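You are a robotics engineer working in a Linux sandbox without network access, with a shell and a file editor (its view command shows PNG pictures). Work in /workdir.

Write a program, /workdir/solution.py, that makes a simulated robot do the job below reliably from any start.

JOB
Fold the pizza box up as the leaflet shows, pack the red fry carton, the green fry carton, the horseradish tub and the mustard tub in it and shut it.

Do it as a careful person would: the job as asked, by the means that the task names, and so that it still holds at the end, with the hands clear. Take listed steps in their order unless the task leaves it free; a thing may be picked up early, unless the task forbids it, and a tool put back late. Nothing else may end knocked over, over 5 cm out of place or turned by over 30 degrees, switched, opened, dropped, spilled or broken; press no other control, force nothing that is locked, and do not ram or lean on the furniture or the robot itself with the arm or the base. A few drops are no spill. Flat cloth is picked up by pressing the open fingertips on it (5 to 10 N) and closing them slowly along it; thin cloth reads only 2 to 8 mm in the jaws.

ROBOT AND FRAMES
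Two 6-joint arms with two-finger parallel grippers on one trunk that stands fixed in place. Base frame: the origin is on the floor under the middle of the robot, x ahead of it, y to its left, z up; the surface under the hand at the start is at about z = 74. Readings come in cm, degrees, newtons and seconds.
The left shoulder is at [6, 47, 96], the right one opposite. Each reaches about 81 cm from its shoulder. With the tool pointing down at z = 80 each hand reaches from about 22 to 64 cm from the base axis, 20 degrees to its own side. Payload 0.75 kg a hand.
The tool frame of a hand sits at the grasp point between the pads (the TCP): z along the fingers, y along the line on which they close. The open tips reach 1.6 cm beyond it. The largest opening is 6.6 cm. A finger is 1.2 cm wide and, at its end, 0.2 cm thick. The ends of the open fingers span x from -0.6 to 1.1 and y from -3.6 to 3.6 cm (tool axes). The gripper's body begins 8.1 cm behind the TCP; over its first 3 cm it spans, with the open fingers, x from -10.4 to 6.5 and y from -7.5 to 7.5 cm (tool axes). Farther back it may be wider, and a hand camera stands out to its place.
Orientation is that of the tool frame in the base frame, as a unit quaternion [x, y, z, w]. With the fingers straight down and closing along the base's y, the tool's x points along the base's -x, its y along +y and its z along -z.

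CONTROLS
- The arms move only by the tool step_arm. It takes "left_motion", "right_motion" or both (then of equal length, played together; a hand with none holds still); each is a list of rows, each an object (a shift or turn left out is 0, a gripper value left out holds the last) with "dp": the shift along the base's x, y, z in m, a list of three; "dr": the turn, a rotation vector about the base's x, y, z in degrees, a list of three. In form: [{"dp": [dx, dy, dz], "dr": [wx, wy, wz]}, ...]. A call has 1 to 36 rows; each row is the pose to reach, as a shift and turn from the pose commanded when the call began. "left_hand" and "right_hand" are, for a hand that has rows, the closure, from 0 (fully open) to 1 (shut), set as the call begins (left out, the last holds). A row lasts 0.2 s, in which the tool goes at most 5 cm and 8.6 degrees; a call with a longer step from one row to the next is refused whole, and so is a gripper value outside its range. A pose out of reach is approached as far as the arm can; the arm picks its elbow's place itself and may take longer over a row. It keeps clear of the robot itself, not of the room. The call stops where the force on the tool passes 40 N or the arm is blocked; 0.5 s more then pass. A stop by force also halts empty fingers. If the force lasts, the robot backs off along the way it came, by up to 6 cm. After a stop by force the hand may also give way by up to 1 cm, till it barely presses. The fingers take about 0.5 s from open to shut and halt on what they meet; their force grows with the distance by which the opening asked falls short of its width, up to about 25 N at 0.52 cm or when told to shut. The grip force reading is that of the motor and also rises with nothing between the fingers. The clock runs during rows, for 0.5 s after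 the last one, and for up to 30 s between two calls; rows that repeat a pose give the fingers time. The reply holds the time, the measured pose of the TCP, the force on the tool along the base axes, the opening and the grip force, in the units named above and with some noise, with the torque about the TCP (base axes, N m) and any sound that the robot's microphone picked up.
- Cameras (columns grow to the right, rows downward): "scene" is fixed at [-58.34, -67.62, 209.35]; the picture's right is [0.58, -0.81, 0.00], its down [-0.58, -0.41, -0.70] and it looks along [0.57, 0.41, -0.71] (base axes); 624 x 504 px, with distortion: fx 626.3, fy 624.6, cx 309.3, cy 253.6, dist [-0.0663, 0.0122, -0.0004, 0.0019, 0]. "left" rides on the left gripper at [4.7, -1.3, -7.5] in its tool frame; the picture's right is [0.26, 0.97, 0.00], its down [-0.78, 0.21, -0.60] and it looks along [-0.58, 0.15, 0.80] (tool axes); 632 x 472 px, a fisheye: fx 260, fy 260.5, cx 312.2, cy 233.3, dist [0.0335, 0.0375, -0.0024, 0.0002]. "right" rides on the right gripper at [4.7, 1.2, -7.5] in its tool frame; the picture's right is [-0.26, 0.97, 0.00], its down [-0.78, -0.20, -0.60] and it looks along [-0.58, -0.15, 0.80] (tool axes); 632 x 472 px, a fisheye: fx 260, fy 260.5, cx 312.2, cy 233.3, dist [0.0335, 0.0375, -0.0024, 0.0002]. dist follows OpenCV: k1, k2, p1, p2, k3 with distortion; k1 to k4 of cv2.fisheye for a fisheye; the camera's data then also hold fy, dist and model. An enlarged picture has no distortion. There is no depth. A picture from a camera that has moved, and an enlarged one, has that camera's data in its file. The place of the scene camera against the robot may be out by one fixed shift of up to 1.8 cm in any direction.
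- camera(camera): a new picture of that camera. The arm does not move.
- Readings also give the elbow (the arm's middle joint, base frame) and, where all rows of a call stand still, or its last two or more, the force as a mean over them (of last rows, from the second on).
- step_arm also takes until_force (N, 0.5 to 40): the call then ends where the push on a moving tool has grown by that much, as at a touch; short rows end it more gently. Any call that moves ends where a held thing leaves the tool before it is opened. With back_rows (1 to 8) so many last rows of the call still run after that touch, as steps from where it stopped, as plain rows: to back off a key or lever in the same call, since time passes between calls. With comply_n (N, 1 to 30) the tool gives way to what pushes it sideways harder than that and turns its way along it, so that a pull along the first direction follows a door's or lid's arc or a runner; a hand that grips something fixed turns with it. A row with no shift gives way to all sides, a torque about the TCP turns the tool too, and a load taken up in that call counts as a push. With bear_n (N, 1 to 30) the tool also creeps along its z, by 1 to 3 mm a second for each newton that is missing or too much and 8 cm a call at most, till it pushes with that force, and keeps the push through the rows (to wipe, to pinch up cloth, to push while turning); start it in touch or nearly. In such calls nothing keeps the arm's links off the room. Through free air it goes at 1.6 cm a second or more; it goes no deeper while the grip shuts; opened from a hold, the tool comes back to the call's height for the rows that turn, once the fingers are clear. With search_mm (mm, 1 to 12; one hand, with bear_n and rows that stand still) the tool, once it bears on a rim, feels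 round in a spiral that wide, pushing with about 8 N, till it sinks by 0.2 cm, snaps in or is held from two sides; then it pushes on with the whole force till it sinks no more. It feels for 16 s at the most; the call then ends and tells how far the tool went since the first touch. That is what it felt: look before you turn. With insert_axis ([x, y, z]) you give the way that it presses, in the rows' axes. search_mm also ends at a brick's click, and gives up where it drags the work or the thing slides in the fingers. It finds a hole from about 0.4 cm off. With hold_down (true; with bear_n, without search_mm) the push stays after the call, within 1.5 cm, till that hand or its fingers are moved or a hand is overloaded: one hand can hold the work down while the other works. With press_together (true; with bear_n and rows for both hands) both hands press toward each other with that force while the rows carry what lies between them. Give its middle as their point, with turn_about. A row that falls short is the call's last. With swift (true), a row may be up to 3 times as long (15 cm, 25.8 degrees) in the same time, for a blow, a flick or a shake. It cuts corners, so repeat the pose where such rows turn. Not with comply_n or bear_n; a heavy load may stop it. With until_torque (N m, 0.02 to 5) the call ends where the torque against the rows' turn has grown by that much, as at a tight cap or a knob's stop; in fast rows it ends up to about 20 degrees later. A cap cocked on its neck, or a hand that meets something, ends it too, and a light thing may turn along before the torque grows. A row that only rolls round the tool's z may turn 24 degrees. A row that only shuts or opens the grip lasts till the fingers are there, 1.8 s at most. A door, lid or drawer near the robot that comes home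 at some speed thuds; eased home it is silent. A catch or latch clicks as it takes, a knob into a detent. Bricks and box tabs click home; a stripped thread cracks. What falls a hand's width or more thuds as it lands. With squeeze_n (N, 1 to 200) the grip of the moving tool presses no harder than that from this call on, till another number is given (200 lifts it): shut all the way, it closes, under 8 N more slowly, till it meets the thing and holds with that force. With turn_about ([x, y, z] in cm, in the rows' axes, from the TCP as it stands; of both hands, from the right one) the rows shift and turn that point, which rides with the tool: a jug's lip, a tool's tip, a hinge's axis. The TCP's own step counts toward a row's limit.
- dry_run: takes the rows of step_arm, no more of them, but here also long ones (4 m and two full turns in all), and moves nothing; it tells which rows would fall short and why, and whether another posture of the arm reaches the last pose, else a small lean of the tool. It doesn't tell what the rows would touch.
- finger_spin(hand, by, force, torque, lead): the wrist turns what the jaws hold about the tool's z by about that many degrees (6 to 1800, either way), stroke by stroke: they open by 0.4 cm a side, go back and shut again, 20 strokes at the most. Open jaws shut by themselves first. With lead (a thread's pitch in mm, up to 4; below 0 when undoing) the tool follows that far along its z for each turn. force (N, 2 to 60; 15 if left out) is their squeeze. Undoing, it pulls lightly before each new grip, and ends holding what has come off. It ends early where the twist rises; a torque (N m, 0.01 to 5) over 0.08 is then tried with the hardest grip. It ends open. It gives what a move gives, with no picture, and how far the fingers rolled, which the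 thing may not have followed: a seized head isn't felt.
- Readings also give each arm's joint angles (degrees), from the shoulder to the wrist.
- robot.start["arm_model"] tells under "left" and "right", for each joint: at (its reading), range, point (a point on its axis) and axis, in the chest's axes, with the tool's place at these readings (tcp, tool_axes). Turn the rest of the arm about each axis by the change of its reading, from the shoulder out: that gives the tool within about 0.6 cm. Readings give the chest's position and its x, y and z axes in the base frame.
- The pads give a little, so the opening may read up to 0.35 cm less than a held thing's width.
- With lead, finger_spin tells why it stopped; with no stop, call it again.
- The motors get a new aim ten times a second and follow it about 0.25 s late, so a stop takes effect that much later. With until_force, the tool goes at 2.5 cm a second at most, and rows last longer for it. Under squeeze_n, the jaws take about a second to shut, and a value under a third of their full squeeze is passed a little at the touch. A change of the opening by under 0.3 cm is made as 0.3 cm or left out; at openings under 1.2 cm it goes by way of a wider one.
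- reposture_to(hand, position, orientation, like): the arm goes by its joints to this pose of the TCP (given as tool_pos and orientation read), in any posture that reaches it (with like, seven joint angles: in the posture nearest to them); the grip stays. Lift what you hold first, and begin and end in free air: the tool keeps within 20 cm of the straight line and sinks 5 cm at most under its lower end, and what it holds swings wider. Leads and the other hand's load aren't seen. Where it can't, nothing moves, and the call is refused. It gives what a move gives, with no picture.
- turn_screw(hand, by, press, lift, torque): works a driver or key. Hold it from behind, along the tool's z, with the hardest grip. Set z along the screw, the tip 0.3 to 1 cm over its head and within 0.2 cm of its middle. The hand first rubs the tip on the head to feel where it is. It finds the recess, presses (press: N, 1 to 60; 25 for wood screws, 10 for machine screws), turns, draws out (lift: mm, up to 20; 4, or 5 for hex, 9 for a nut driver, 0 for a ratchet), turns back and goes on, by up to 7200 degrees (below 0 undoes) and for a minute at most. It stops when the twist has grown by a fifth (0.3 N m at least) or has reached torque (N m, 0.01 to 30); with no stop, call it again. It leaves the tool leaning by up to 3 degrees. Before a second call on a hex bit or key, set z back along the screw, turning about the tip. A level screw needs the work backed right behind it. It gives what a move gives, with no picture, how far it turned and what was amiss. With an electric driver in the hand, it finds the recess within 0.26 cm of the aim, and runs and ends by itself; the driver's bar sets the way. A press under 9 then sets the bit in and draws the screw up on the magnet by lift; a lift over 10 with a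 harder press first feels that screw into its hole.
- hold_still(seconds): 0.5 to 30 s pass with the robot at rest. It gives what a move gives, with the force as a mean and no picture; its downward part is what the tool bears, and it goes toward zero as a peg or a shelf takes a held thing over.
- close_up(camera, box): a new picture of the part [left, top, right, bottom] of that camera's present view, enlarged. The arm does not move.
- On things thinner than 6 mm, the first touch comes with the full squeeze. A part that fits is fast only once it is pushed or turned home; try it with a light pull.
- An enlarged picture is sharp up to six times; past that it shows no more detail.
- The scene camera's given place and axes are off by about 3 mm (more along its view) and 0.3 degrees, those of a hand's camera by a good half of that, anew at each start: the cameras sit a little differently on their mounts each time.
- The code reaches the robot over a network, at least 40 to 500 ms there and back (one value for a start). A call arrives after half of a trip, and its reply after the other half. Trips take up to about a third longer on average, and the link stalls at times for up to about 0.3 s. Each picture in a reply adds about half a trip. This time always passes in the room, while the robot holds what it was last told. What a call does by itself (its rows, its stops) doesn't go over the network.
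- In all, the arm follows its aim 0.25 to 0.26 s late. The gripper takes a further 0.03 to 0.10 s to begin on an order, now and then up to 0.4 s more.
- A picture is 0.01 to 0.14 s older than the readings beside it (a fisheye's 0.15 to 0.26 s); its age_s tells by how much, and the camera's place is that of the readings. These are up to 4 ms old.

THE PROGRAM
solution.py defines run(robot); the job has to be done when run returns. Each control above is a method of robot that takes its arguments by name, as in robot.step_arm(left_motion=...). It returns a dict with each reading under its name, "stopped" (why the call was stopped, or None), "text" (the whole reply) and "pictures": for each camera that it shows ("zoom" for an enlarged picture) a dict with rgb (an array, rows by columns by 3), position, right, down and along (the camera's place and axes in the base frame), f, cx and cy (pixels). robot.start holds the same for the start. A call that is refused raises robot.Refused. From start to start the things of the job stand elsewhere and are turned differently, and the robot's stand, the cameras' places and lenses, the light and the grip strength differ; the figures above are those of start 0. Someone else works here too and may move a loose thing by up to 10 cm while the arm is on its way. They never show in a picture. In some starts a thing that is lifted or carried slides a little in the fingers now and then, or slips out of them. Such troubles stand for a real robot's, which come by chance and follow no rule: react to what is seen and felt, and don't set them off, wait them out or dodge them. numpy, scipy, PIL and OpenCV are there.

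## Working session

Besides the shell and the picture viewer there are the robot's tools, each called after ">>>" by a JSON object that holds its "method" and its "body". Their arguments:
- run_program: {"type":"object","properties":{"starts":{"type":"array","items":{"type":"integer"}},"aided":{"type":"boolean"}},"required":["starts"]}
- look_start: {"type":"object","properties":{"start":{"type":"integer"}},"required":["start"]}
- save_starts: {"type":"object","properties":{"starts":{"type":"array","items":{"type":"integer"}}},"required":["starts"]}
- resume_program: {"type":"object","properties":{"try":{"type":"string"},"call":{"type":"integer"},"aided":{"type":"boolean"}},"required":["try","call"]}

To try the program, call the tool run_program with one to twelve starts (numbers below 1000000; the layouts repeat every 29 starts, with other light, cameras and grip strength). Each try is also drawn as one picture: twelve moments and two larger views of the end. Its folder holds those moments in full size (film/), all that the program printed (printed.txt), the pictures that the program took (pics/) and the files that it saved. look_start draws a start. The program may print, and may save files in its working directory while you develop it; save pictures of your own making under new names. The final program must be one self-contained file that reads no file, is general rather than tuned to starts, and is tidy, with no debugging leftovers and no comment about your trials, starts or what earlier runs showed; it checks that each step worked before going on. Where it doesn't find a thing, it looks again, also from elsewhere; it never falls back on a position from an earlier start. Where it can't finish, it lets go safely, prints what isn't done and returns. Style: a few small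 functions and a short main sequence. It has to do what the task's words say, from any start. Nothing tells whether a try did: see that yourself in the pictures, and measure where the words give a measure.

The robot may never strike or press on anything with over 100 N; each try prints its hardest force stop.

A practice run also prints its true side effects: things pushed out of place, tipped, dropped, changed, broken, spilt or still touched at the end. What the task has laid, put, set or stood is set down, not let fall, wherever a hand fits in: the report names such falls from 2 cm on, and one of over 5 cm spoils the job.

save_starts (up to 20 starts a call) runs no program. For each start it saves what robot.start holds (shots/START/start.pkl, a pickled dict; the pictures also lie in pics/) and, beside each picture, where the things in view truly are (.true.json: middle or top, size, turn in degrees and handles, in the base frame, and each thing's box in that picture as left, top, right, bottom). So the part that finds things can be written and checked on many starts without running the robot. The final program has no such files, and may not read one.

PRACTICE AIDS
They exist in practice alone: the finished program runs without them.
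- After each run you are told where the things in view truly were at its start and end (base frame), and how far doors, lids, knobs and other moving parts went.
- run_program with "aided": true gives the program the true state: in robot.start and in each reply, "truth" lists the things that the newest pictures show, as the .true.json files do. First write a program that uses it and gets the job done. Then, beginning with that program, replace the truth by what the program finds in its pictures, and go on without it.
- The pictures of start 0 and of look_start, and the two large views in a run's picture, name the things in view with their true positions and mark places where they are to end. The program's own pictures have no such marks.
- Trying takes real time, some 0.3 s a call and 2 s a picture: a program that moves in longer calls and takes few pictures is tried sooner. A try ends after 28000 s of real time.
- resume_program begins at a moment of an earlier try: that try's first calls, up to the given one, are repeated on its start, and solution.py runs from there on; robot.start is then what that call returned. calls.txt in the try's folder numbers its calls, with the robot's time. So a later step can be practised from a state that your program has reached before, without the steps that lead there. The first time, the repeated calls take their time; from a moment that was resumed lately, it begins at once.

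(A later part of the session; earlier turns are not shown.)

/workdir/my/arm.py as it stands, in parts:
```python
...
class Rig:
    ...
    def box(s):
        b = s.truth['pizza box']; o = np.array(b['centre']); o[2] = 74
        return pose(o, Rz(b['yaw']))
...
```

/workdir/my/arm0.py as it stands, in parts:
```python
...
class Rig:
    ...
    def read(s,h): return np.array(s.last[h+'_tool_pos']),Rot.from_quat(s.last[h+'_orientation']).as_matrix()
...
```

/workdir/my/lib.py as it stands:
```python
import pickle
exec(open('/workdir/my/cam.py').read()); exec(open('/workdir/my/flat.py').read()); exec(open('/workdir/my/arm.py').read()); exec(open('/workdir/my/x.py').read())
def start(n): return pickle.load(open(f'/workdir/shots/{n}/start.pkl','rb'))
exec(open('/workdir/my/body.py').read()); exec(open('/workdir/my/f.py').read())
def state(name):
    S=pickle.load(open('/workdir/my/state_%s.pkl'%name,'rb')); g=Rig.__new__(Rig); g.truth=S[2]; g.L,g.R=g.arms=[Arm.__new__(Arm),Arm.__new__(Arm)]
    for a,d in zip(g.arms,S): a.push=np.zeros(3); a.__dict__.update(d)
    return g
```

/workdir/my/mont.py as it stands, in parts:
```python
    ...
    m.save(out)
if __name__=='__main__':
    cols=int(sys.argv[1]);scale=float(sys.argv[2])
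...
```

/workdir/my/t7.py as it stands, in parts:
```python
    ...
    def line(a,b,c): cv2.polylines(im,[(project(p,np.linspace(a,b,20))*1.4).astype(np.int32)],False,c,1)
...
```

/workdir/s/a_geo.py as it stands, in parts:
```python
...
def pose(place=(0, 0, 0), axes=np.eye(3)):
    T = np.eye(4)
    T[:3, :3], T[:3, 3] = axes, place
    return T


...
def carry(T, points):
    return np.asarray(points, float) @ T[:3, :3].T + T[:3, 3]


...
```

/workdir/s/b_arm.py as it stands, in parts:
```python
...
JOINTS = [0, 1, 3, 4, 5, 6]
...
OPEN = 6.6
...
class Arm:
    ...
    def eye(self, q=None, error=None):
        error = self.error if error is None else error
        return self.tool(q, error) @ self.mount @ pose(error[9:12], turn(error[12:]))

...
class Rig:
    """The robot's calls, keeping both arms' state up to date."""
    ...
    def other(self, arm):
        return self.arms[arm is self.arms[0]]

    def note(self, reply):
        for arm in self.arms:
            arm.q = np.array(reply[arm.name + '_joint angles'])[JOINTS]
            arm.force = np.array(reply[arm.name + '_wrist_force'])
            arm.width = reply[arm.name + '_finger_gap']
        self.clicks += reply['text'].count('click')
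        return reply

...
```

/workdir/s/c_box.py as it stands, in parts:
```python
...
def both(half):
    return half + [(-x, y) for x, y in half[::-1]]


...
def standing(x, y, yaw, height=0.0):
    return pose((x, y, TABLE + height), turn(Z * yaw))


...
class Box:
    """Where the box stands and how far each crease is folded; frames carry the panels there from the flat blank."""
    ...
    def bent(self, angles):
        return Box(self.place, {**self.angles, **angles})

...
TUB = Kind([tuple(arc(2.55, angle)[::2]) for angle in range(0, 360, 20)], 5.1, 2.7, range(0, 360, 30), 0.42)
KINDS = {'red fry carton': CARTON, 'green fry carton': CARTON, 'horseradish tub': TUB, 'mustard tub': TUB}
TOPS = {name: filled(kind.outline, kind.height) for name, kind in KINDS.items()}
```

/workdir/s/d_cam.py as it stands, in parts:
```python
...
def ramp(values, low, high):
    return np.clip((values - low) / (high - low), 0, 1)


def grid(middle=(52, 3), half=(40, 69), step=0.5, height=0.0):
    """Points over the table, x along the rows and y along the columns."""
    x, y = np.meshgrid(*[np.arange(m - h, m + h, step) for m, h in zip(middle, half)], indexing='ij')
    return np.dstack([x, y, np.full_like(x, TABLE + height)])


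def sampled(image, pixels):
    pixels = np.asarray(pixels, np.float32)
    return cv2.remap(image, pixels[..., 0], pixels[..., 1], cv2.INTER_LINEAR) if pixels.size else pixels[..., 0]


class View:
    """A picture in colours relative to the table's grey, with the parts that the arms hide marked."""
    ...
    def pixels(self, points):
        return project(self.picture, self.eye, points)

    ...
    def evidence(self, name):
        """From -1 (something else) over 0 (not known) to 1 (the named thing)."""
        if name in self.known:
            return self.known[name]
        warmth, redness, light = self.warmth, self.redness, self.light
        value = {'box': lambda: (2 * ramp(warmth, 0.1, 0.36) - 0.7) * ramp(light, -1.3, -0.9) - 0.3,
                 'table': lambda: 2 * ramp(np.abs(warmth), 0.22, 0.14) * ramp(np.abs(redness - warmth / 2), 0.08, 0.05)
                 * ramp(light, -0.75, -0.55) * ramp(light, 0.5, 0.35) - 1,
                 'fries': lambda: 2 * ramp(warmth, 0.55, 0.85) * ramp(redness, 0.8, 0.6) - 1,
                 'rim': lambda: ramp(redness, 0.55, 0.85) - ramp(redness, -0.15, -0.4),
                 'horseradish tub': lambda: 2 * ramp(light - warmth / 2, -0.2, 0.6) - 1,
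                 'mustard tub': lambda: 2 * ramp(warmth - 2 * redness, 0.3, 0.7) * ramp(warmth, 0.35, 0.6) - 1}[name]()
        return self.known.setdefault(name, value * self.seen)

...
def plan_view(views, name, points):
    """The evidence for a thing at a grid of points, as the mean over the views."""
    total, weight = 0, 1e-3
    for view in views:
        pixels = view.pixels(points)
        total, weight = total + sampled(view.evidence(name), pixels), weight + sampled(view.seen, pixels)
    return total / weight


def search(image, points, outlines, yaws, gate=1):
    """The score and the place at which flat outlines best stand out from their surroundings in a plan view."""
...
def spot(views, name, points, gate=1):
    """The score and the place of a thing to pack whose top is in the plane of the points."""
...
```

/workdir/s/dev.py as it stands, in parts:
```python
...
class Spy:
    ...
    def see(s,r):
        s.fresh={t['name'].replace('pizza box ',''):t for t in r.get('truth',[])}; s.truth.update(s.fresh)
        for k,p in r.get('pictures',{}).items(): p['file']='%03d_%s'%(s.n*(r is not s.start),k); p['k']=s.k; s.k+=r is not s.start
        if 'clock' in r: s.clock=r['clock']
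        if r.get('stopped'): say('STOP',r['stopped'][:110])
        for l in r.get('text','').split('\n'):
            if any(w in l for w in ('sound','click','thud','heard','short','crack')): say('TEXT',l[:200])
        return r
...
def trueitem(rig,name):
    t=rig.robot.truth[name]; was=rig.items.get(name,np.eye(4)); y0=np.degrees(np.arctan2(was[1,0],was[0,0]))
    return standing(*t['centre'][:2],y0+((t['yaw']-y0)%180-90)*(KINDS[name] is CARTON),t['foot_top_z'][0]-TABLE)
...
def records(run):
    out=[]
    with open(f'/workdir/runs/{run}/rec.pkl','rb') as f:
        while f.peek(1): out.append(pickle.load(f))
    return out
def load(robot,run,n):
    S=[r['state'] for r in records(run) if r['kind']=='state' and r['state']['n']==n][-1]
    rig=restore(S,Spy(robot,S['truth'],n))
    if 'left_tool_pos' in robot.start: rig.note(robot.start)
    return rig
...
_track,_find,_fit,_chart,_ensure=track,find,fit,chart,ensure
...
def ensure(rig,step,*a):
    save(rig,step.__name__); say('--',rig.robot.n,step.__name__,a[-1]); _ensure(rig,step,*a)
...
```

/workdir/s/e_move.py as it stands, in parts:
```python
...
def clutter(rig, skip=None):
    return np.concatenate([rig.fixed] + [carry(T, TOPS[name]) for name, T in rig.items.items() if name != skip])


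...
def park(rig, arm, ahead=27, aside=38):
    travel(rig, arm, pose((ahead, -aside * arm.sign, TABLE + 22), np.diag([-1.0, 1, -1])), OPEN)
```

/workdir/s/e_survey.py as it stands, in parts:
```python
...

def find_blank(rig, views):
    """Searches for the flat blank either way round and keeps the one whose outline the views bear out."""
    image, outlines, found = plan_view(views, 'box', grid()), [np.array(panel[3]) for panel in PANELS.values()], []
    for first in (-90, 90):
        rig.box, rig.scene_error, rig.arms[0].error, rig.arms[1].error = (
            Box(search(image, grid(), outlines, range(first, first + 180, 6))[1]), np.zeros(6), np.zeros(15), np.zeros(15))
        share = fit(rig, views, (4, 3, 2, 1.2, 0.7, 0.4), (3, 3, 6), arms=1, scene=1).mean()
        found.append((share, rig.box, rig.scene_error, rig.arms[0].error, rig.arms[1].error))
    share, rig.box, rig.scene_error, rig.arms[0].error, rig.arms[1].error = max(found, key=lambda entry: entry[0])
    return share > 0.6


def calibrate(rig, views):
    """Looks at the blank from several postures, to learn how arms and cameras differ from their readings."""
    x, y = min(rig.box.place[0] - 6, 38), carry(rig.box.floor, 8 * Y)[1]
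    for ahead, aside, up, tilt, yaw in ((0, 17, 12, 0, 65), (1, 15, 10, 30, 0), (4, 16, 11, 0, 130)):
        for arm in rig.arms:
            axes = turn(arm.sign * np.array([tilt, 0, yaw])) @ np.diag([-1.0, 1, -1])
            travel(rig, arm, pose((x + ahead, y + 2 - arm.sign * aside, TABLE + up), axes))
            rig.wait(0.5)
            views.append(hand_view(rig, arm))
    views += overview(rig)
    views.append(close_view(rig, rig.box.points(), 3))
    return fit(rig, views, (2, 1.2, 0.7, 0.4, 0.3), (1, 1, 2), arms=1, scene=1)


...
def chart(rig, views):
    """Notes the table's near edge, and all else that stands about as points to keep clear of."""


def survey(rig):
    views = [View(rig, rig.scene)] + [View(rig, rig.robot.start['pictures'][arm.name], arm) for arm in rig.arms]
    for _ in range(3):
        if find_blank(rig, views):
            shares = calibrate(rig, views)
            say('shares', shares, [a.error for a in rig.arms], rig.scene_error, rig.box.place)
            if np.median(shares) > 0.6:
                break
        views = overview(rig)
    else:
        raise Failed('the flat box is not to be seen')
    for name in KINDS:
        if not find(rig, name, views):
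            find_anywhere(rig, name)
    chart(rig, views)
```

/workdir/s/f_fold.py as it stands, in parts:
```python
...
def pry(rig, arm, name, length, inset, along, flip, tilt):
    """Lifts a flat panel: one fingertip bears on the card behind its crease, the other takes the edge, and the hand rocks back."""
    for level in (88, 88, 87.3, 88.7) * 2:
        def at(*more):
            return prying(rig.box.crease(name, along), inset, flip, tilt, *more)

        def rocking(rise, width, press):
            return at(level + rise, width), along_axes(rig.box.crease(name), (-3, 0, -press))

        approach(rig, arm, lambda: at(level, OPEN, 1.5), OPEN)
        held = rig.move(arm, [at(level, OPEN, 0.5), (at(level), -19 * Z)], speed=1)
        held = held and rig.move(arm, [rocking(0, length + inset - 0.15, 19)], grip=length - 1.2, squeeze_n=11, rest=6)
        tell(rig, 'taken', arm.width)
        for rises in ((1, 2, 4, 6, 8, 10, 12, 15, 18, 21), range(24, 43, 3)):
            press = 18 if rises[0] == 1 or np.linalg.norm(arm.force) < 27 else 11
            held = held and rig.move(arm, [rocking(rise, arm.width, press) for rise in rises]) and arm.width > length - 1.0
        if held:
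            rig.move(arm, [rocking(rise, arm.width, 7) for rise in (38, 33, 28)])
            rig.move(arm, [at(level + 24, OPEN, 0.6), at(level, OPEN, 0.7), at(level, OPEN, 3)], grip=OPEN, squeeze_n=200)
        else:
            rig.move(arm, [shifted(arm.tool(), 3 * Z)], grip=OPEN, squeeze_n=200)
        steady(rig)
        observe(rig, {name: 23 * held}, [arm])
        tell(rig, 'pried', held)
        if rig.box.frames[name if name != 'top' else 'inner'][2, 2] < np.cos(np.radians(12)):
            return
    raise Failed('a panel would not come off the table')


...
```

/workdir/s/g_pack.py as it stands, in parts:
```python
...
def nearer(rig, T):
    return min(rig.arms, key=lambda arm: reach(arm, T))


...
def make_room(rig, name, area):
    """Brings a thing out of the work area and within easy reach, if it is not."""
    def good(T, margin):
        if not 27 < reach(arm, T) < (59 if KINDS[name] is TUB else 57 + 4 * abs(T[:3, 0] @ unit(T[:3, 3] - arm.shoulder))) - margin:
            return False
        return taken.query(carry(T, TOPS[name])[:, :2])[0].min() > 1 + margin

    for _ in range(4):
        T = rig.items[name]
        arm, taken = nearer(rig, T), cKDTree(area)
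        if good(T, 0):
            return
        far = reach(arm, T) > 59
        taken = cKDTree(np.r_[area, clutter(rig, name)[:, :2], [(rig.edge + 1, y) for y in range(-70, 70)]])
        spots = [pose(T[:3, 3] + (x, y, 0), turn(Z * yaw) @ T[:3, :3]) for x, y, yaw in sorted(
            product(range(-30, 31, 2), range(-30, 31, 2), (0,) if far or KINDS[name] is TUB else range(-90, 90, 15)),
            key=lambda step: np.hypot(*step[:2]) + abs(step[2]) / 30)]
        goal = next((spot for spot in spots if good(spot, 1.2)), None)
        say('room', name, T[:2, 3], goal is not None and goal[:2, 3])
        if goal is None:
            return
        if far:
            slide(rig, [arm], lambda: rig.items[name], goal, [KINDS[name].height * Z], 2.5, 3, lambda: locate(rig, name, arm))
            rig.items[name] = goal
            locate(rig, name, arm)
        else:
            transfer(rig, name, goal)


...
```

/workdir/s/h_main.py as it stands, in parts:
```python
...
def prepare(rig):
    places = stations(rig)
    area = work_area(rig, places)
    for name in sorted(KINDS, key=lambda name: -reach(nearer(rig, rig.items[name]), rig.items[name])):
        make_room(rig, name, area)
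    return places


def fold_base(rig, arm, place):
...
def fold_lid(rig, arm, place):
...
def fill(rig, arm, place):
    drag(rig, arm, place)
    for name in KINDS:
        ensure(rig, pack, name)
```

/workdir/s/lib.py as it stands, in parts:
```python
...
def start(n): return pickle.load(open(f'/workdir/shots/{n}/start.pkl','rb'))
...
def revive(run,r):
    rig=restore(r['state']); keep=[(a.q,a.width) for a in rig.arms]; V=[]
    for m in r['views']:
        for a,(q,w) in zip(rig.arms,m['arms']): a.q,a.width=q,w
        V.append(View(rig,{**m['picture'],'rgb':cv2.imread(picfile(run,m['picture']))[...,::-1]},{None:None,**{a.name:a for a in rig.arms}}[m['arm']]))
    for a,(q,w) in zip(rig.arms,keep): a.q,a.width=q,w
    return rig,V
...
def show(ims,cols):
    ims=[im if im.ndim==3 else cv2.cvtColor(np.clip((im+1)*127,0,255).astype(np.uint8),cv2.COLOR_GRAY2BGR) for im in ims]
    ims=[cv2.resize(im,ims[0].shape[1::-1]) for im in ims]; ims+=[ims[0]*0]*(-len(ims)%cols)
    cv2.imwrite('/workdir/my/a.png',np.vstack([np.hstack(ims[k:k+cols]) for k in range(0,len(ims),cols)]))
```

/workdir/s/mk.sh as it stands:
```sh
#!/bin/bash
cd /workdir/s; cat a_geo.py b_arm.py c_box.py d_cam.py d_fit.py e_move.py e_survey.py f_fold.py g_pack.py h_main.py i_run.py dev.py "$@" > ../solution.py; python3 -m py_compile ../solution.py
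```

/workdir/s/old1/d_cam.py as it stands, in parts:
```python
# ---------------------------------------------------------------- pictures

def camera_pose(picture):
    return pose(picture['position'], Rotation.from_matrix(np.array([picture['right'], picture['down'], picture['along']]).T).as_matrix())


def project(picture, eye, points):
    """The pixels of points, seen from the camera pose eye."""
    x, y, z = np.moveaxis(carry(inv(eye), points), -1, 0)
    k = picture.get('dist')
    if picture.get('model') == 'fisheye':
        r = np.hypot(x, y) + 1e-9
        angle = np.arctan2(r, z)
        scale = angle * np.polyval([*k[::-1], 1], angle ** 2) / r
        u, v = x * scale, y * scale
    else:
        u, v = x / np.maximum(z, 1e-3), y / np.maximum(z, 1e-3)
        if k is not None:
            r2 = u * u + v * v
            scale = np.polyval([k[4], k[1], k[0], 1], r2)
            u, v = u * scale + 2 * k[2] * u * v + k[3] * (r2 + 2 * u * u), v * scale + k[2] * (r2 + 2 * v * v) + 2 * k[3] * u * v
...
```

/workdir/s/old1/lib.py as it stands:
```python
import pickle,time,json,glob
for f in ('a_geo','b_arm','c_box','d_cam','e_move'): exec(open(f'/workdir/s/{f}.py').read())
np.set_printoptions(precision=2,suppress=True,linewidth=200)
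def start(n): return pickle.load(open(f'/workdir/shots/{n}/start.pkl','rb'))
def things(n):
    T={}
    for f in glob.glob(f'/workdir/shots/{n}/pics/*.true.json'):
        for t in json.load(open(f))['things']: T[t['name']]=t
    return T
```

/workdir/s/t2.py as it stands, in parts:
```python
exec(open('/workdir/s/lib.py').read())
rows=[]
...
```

View /workdir/my/a.png

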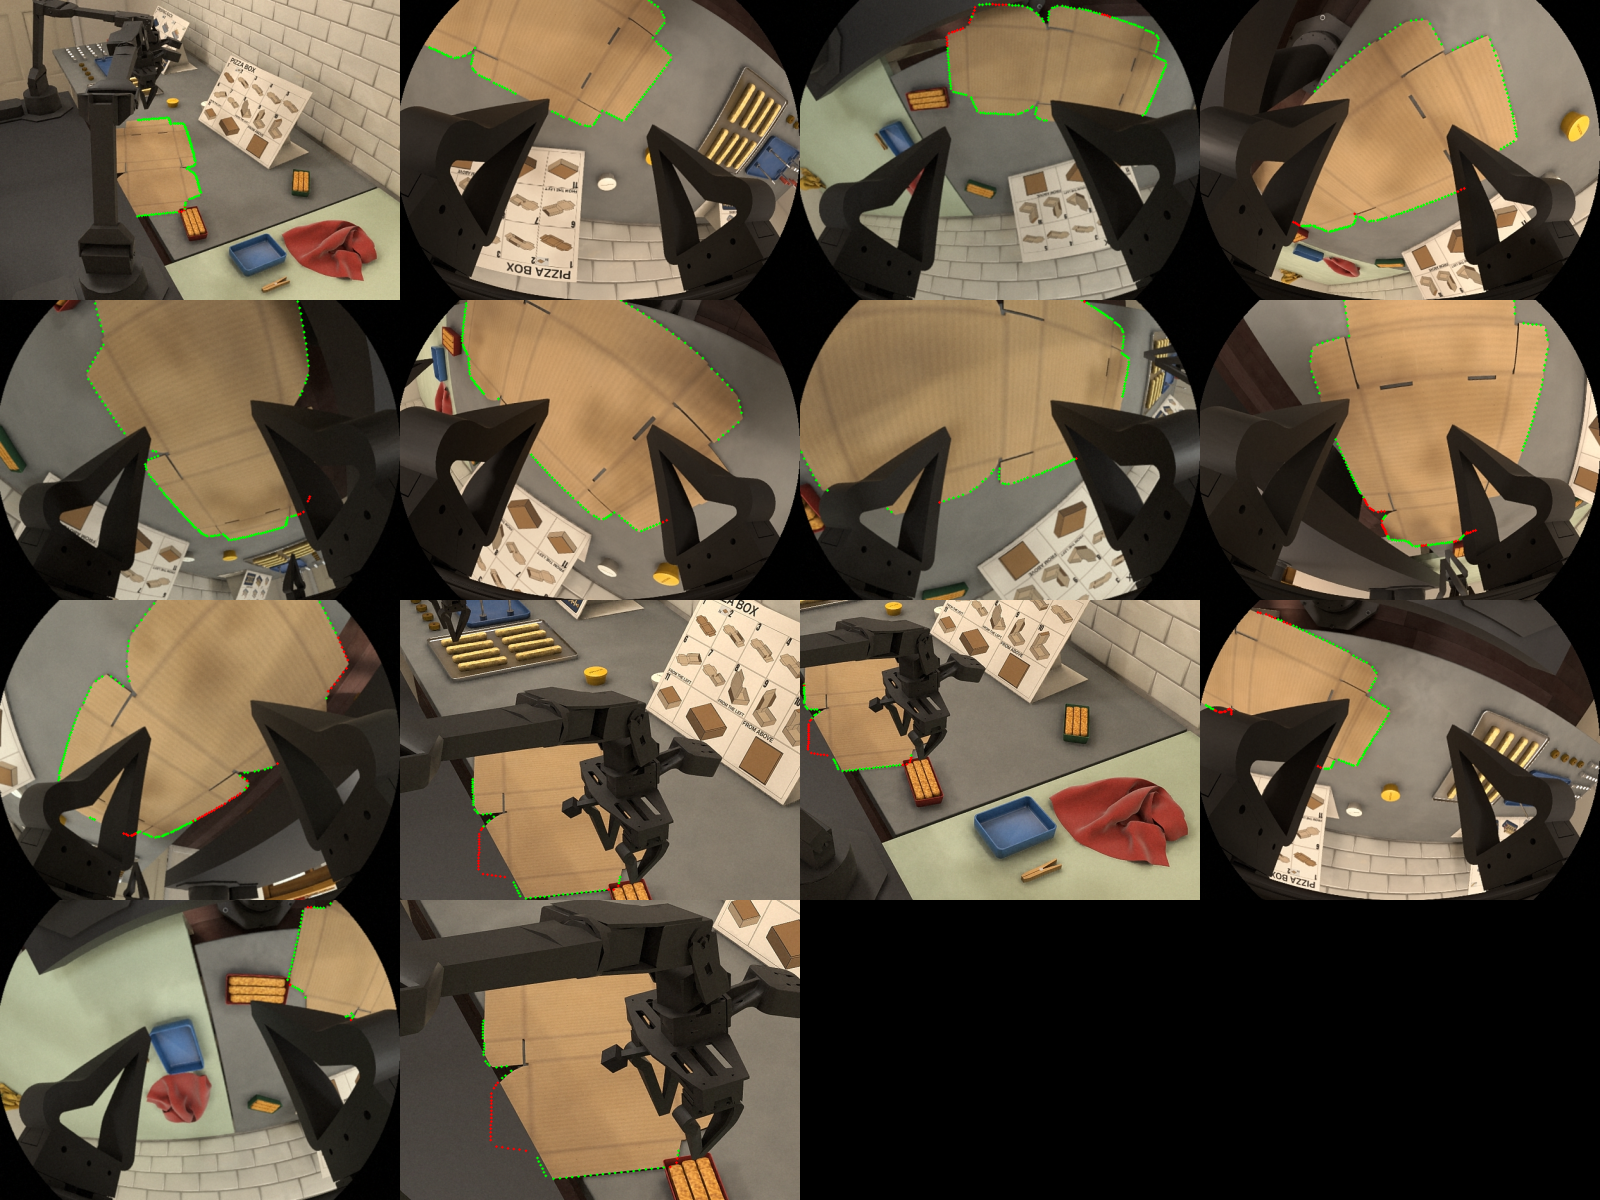

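```bash
cd /workdir; cat > s/t.py <<'E'
exec(open('/workdir/s/lib.py').read())
def patch(r):
    for k,m in enumerate(r['views']): m['picture']['k']=k-3
    return r
ims=[]
for run in ('073_start13','073_start22'):
    r=patch([r for r in records(run) if r['kind']=='chart'][0]); rig,V=revive(run,r); c=r['state']['truth']['mustard tub']['centre']
    G=grid(c[:2],(8,8),.15,2.7)
    ims+=[sampled(v.picture['rgb'][...,::-1].copy(),v.pixels(G)) for v in V]+[sampled(v.evidence('mustard tub'),v.pixels(G)) for v in V]
show(ims,14); a=cv2.imread('/workdir/my/a.png'); ims=[]
for run in ('073_start3','073_start13','073_start22'):
    r=patch([r for r in records(run) if r['kind']=='chart'][0]); rig,V=revive(run,r); G=grid()
    ims+=[plan_view([v for v in V if v.arm],'table',G), np.max([sampled(v.evidence('table'),v.pixels(G)) for v in V if v.arm],0),plan_view([v for v in V if not v.arm],'table',G),plan_view(V,'horseradish tub',G)]
show(ims,4); b=cv2.imread('/workdir/my/a.png'); cv2.imwrite('/workdir/my/a.png',np.vstack([a,cv2.resize(b,(a.shape[1],b.shape[0]*a.shape[1]//b.shape[1]))]))
E
python3 s/t.py
```

```text
(no output)
```

View /workdir/my/a.png

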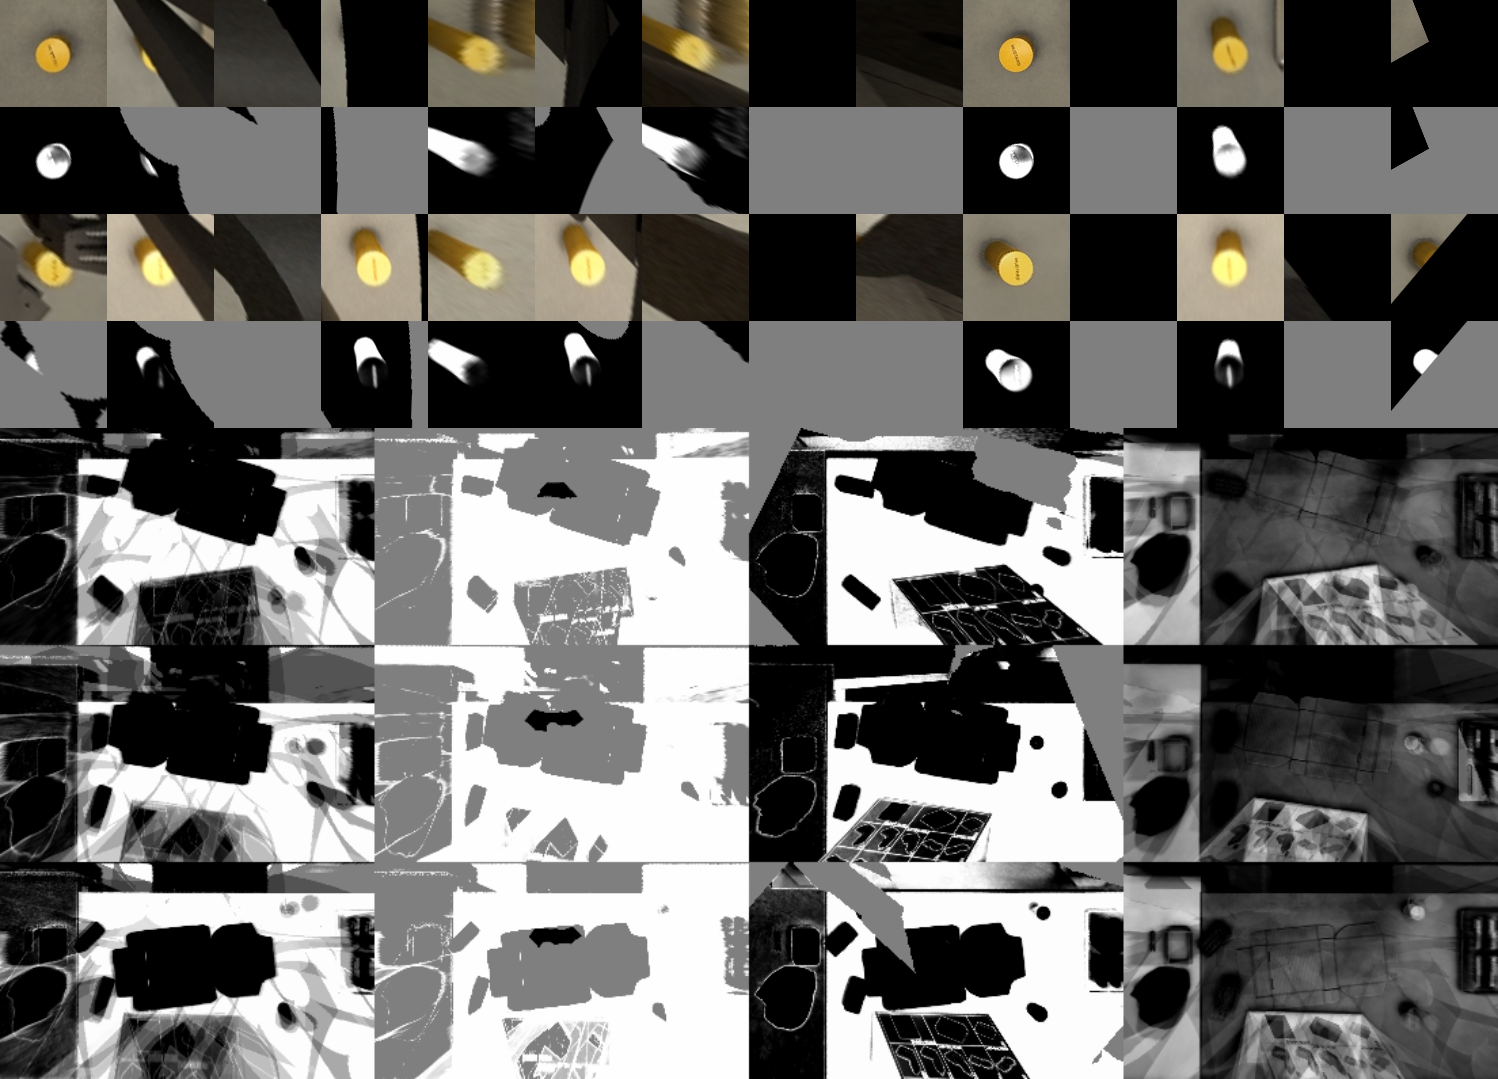

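```bash
cd /workdir/s; python3 - <<'E'
s=open('d_cam.py').read()
s=s.replace("ramp(warmth - 2 * redness, 0.3, 0.7) * ramp(warmth, 0.35, 0.6)","ramp(warmth - 2 * redness, 0.2, 0.45) * ramp(warmth, 0.2, 0.4)")
s=s.replace("""                 'fries': lambda""","""                 'paper': lambda: ramp(light, 0.1, 0.35) * ramp(redness, -0.07, -0.03) * ramp(warmth, 0.3, 0.2),
                 'green': lambda: ramp(redness, -0.05, -0.1) * ramp(warmth, -0.2, -0.1),
                 'fries': lambda""")
s=s.replace('''as the mean over the views."""
    total, weight = 0, 1e-3
    for view in views:
        pixels = view.pixels(points)
        total, weight = total + sampled(view.evidence(name), pixels), weight + sampled(view.seen, pixels)
''','''as a mean over the views in which steep ones count most."""
    total, weight = 0, 1e-3
    for view in views:
        pixels, rays = view.pixels(points), view.eye[:3, 3] - points
        steep = (rays[..., 2] / np.linalg.norm(rays, axis=2)) ** 3
        total, weight = total + steep * sampled(view.evidence(name), pixels), weight + steep * sampled(view.seen, pixels)
''')
open('d_cam.py','w').write(s)
s=open('e_survey.py').read()
s=s.replace('''as points to keep clear of."""
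''','''as points to keep clear of."""
    points = grid()
    table, paper, green = (cv2.blur(plan_view(views, name, points), (4, 4))[::2, ::2] for name in ('table', 'paper', 'green'))
    points = points[::2, ::2]
    blank, things = (cKDTree(known[:, :2]).query(points[..., :2])[0] for known in (rig.box.points(), clutter(rig)))
    unknown = (blank > 1.5) & (things > 3.5)
    rows = np.array([row[35:-15][clear[35:-15]].mean() for row, clear in zip(table[:30], unknown)])
    rig.edge = points[np.argmax(rows[4:] + rows[3:-1] - rows[1:-3] - rows[:-4]) + 2, 0, 0]
    taken = (table < -0.5) & unknown & (points[..., 0] > rig.edge + 2)
    rig.barred = points[taken | (points[..., 0] < rig.edge + 1)][:, :2]
    behind = np.cumsum(np.maximum.accumulate(taken & (paper > 0.3)), 0)
    points[..., 2] += np.maximum(3, 2.5 * behind)
    rig.fixed = points[np.where(behind > 0, behind < 11, taken & (green < 0.3))]
''')
s=s.replace("(4, 16, 11, 0, 130)","(3, 18, 11, 0, 100)")
open('e_survey.py','w').write(s)
s=open('g_pack.py').read()
s=s.replace("[(rig.edge + 1, y) for y in range(-70, 70)]])","rig.barred])")
open('g_pack.py','w').write(s)
E
cat > t.py <<'E'
exec(open('/workdir/s/lib.py').read())
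def patch(r):
    for k,m in enumerate(r['views']): m['picture']['k']=k-3
    return r
ims=[]
for run in ('073_start3','073_start13','073_start22'):
    r=patch([r for r in records(run) if r['kind']=='chart'][0]); rig,V=revive(run,r); T=r['state']['truth']; out=run
    for name,k in KINDS.items():
        G=grid(height=k.height); sc,pl=spot(V,name,G); d=np.linalg.norm(np.array(pl[:2])-T[name]['centre'][:2])
        s2,_=spot(V,name,G,np.linalg.norm(G[...,:2]-T[name]['centre'][:2],axis=2)>6)
        out+=f" | {sc:.2f} {s2:.2f} {d:4.1f}"
    _chart(rig,V); print(out,rig.edge,len(rig.fixed)); G=grid(step=.25)
    im=sampled(V[-1].picture['rgb'][...,::-1].copy(),V[-1].pixels(G))*0+sampled(V[0].picture['rgb'][...,::-1].copy(),V[0].pixels(G))
    for p in rig.fixed: cv2.circle(im,(int((p[1]+66)*4),int((p[0]-12)*4)),1,(0,0,255) if p[2]>77.5 else (255,0,0),-1)
    cv2.line(im,(0,int((rig.edge-12)*4)),(999,int((rig.edge-12)*4)),(0,255,0))
    sc=V[0].picture['rgb'][...,::-1].copy()
    for p in V[0].pixels(rig.fixed[rig.fixed[:,2]>77.5]): cv2.circle(sc,tuple(p.astype(int).tolist()),1,(0,0,255),-1)
    ims+=[im,sc,plan_view(V,'paper',G)*2-1]
show(ims,3)
E
python3 t.py
```

```text
073_start3 | 0.82 0.25  0.3 | 0.85 0.26  0.5 | 0.54 0.41  0.2 | 0.69 0.38  0.4 23.0 1298
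073_start13 | 0.80 0.26  0.5 | 0.84 0.28  0.4 | 0.68 0.41  0.2 | 0.79 0.43  0.1 33.0 2179
073_start22 | 0.69 0.25  0.4 | 0.76 0.26  0.8 | 0.59 0.36  0.4 | 0.51 0.41  0.3 24.0 1391
```

View /workdir/my/a.png

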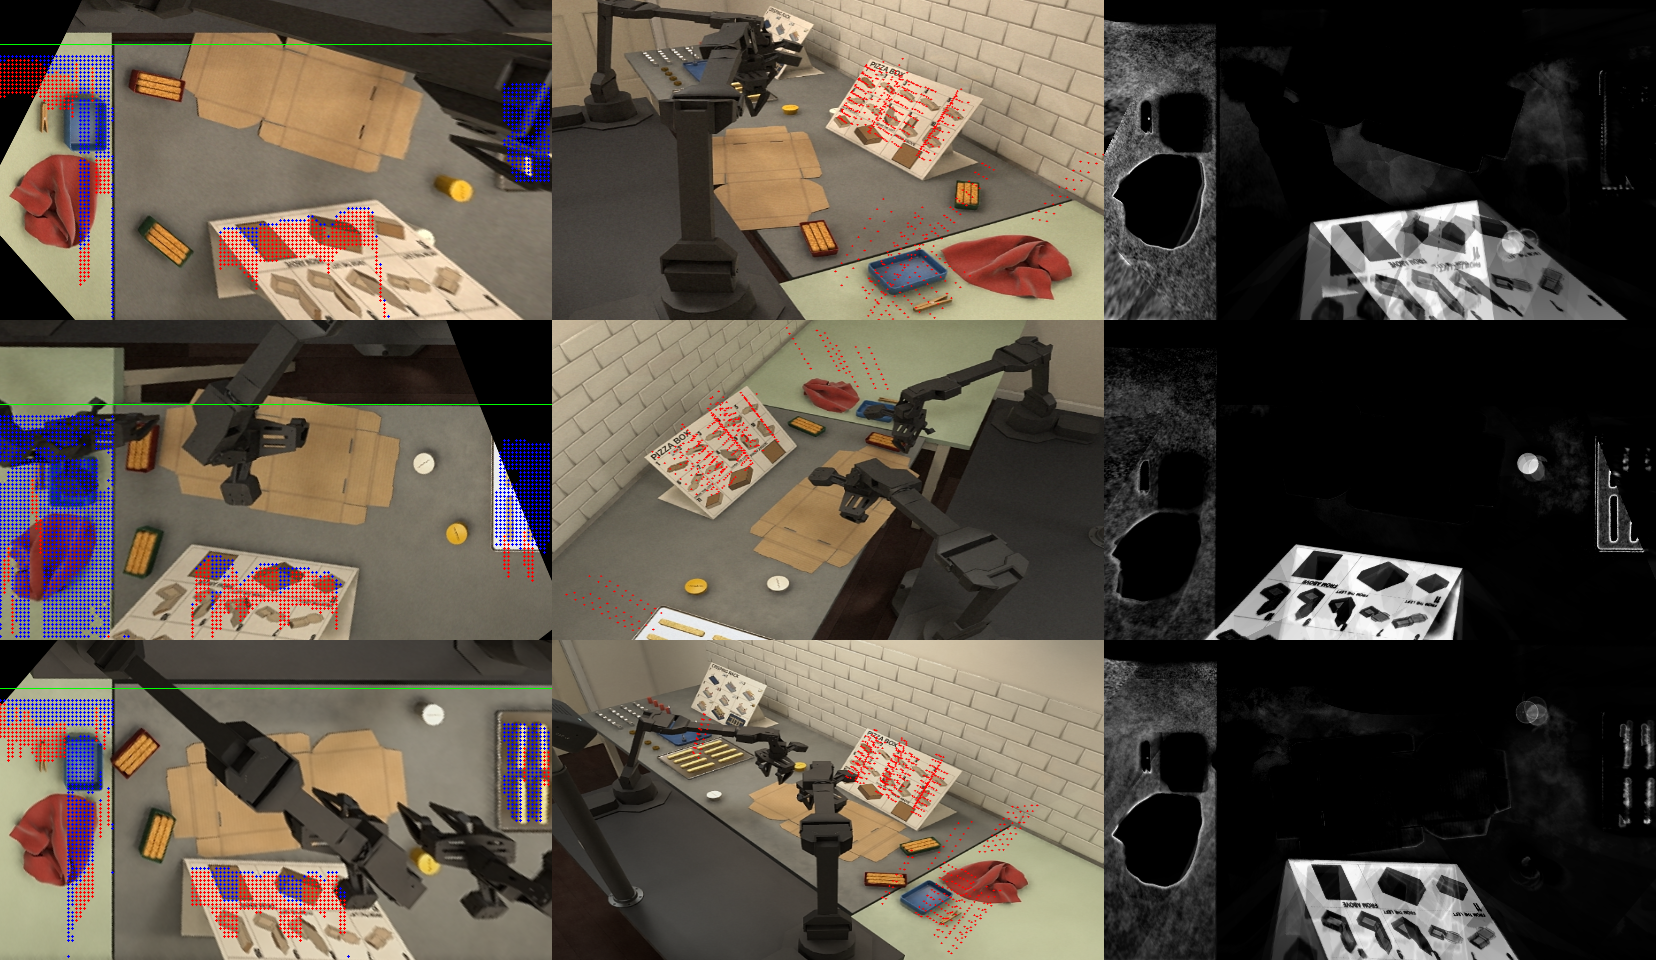

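```bash
cd /workdir/s; python3 - <<'E'
s=open('d_cam.py').read()
a=s.index("                 'paper'"); b=s.index("                 'fries'")
s=s[:a]+"                 'pale': lambda: ramp(light, 0.05, 0.3) * ramp(np.abs(warmth), 0.4, 0.25),\n"+s[b:]
open('d_cam.py','w').write(s)
s=open('e_survey.py').read()
a=s.index("    points = grid()\n    table, paper"); b=s.index("def survey")
s=s[:a]+'''    points = grid(step=1)
    table, pale = (plan_view(views, name, points) for name in ('table', 'pale'))
    blank, things = (cKDTree(known[:, :2]).query(points[..., :2])[0] for known in (rig.box.points(), clutter(rig)))
    unknown = (blank > 1.5) & (things > 3.5)
    rows = np.array([row[35:-15][clear[35:-15]].mean() for row, clear in zip(table[:30], unknown)])
    rig.edge = points[np.argmax(rows[4:] + rows[3:-1] - rows[1:-3] - rows[:-4]) + 2, 0, 0] - 0.5
    taken = (cv2.blur(table, (3, 3)) < -0.5) & unknown & (points[..., 0] > rig.edge + 2)
    foot = np.array(both([(1.5, -21), (1.5, 21)]))
    leaflet = carry(standing(*search(pale, points, [foot], range(-24, 25, 2))[1]), LEAFLET)
    rig.fixed = np.r_[leaflet, points[taken & (cv2.blur(pale, (3, 3)) < 0.3)][::2] + 3 * Z]
    rig.barred = np.r_[leaflet, points[taken | (points[..., 0] < rig.edge + 1)]][:, :2]


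'''+s[b:]
s=s.replace('''def find_blank(''','''LEAFLET = np.array([(x - 1.5, y, min(2.5 * x, 1.8 * (23 - x))) for x in np.arange(0, 23, 0.8) for y in range(-21, 22, 2)])


def find_blank(''')
open('e_survey.py','w').write(s)
E
sed -i "s/'paper'/'pale'/" t.py; python3 t.py
```

```text
073_start3 | 0.82 0.25  0.3 | 0.85 0.26  0.5 | 0.54 0.41  0.2 | 0.69 0.38  0.4 22.5 1053
073_start13 | 0.80 0.26  0.5 | 0.84 0.28  0.4 | 0.68 0.41  0.2 | 0.79 0.43  0.1 32.5 1052
073_start22 | 0.69 0.25  0.4 | 0.76 0.26  0.8 | 0.59 0.36  0.4 | 0.51 0.41  0.3 22.5 1008
```

View /workdir/my/a.png

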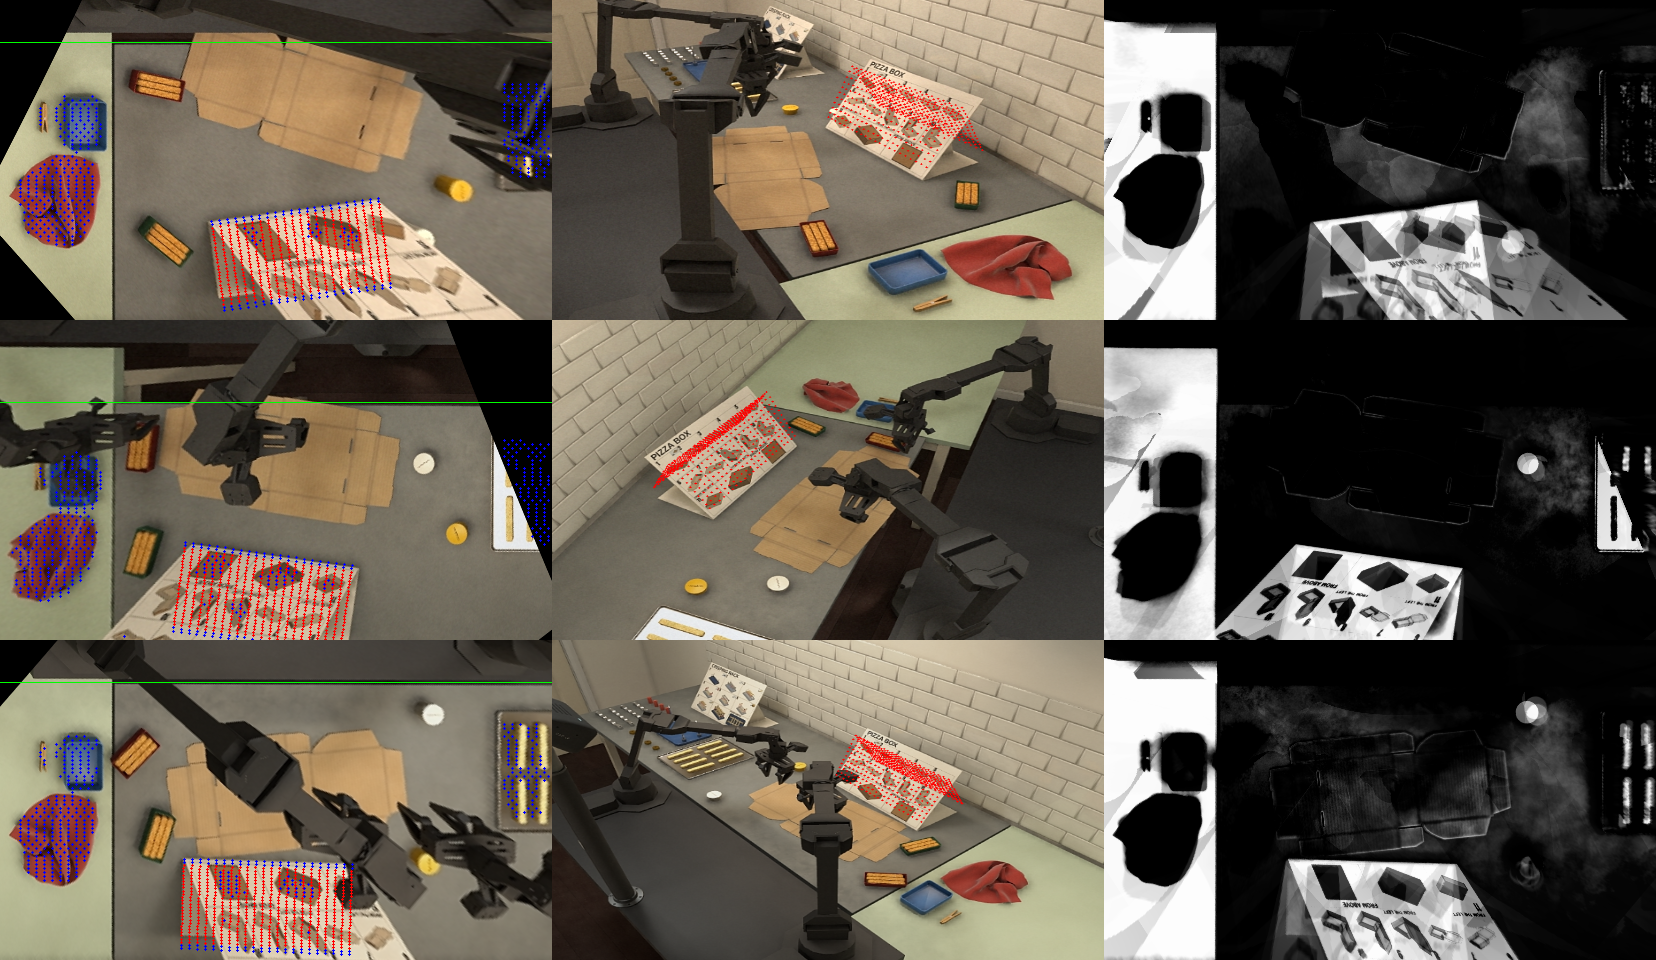

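```bash
cd /workdir/s; sed -i 's/min(2.5 \* x, 1.8 \* (23 - x))) for x in np.arange(0, 23, 0.8)/min(2.2 * x, 4.5 * (20 - x))) for x in np.arange(0, 20, 0.8)/' e_survey.py
cat > fake.py <<'E'
"""Offline stand-in: perfect arm, box that does what is expected."""
exec(open('/workdir/s/lib.py').read())
import traceback
class Fake:
    class Refused(Exception): pass
    def __init__(s,n): s.start=start(n); s.clock=0; s.rig=None; s.n=0; s.truth={}
    def reply(s):
        r={'stopped':None,'text':'click','clock':s.clock}; s.n+=1
        for a in s.rig.arms:
            q=np.zeros(7); q[JOINTS]=a.goal; r[a.name+'_joint angles']=q; r[a.name+'_wrist_force']=[0,0,0]; r[a.name+'_finger_gap']=a.width
        return r
    def step_arm(s,**k):
        for a in s.rig.arms:
            if a.name+'_hand' in k: a.width={11:5.9,10:5.05}.get(k.get('squeeze_n'),OPEN*(1-k[a.name+'_hand']))
            rows=k.get(a.name+'_motion')
            if rows: n=len(rows)
        s.clock+=0.2*n+0.8; return s.reply()
    def hold_still(s,seconds): s.clock+=seconds; return s.reply()
    def reposture_to(s,**k): return s.reply()
def observe(rig,expect={},eyes=()):
    rig.box=rig.box.bent(expect); return rig.box
def locate(*a): pass
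def tell(*a): pass
def save(*a): pass
LOG=[]
def say(*a):
    LOG.append(' '.join(map(str,a)))
Rig.note=_note
def prepared(n):
    f=Fake(n); rig=Rig(f); f.rig=rig; T=things(n); b=T['pizza box']; f.truth=T
    rig.box=Box((*b['centre'][:2],b['yaw']))
    for name in KINDS: rig.items[name]=trueitem(rig,name)
    fn=f'/tmp/chart{n}.pkl'
    if not os.path.exists(fn):
        rig.arms[0].error,rig.arms[1].error,rig.scene_error=pickle.load(open('/tmp/cal.pkl','rb'))[n]
        V=[View(rig,rig.scene)]+[View(rig,f.start['pictures'][a.name],a) for a in rig.arms]; _chart(rig,V)
        pickle.dump((rig.edge,rig.fixed,rig.barred),open(fn,'wb'))
    rig.edge,rig.fixed,rig.barred=pickle.load(open(fn,'rb'))
    for a in rig.arms: a.error=np.zeros(15)
    for a in rig.arms: park(rig,a)
    return rig
def where(e): return [(x.name,x.lineno) for x in traceback.extract_tb(e.__traceback__) if x.name not in ('<module>','ensure','job','work')]
def work(rig):
    places=prepare(rig); front=nearer(rig,rig.box.floor@pose(-40*Y))
    fold_base(rig,front,places[0]); fold_lid(rig,rig.other(front),places[1]); fill(rig,front,places[2]); ensure(rig,shut,rig.other(front),'lid')
if __name__=='__main__':
  for n in map(int,[a for a in sys.argv[1:] if a!='-v']):
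    t=time.time(); LOG.clear(); rig=prepared(n)
    try: work(rig); out=f'ok {rig.robot.clock:.0f}s {rig.robot.n} calls'
    except Failed as e: out=f'FAILED {e} {where(e)} {[l for l in LOG if l[:2]=="--"][-1:]}'
    if '-v' in sys.argv: print('\n'.join(LOG))
    print(n,'edge',rig.edge,out,'cpu',round(time.time()-t),flush=True)
E
export OMP_NUM_THREADS=1 OPENBLAS_NUM_THREADS=1; python3 fake.py -v 10
```

```text
room green fry carton [ 64.3 -25.5] [ 58.3 -25.5]
slide right (0, 280, 30, -1)
room mustard tub [61.9 28. ] [59.9 28. ]
slide left (0, 180, 30, -1)
room red fry carton [ 46.9 -33.6] [ 46.9 -37.6]
transfer red fry carton (0, 0, 0, 1) 3 2.3450259233718382
room horseradish tub [37.9 39.4] [37.9 45.4]
transfer horseradish tub (0, 0, 0, 1) 3 3.4499999999999886
slide left (0, 20, 0, -1)
-- 29 raise_side ('side', 1)
hold (75, 35, 1)
panel ('side', 1) (-3, 1, 0)
-- 43 raise_side ('side', -1)
hold (105, 35, 1)
panel ('side', -1) (7, 1, 5)
-- 58 fold_ear ('front ear', 1)
-- 66 fold_ear ('front ear', -1)
-- 73 raise_front front
hold (90, 35, 1)
sweep (1, 0)
-- 87 roll_front inner
10 edge 27.5 FAILED no posture reaches the work [('fold_base', 37), ('roll_front', 192), ('choose', 57)] ['-- 87 roll_front inner'] cpu 7
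```

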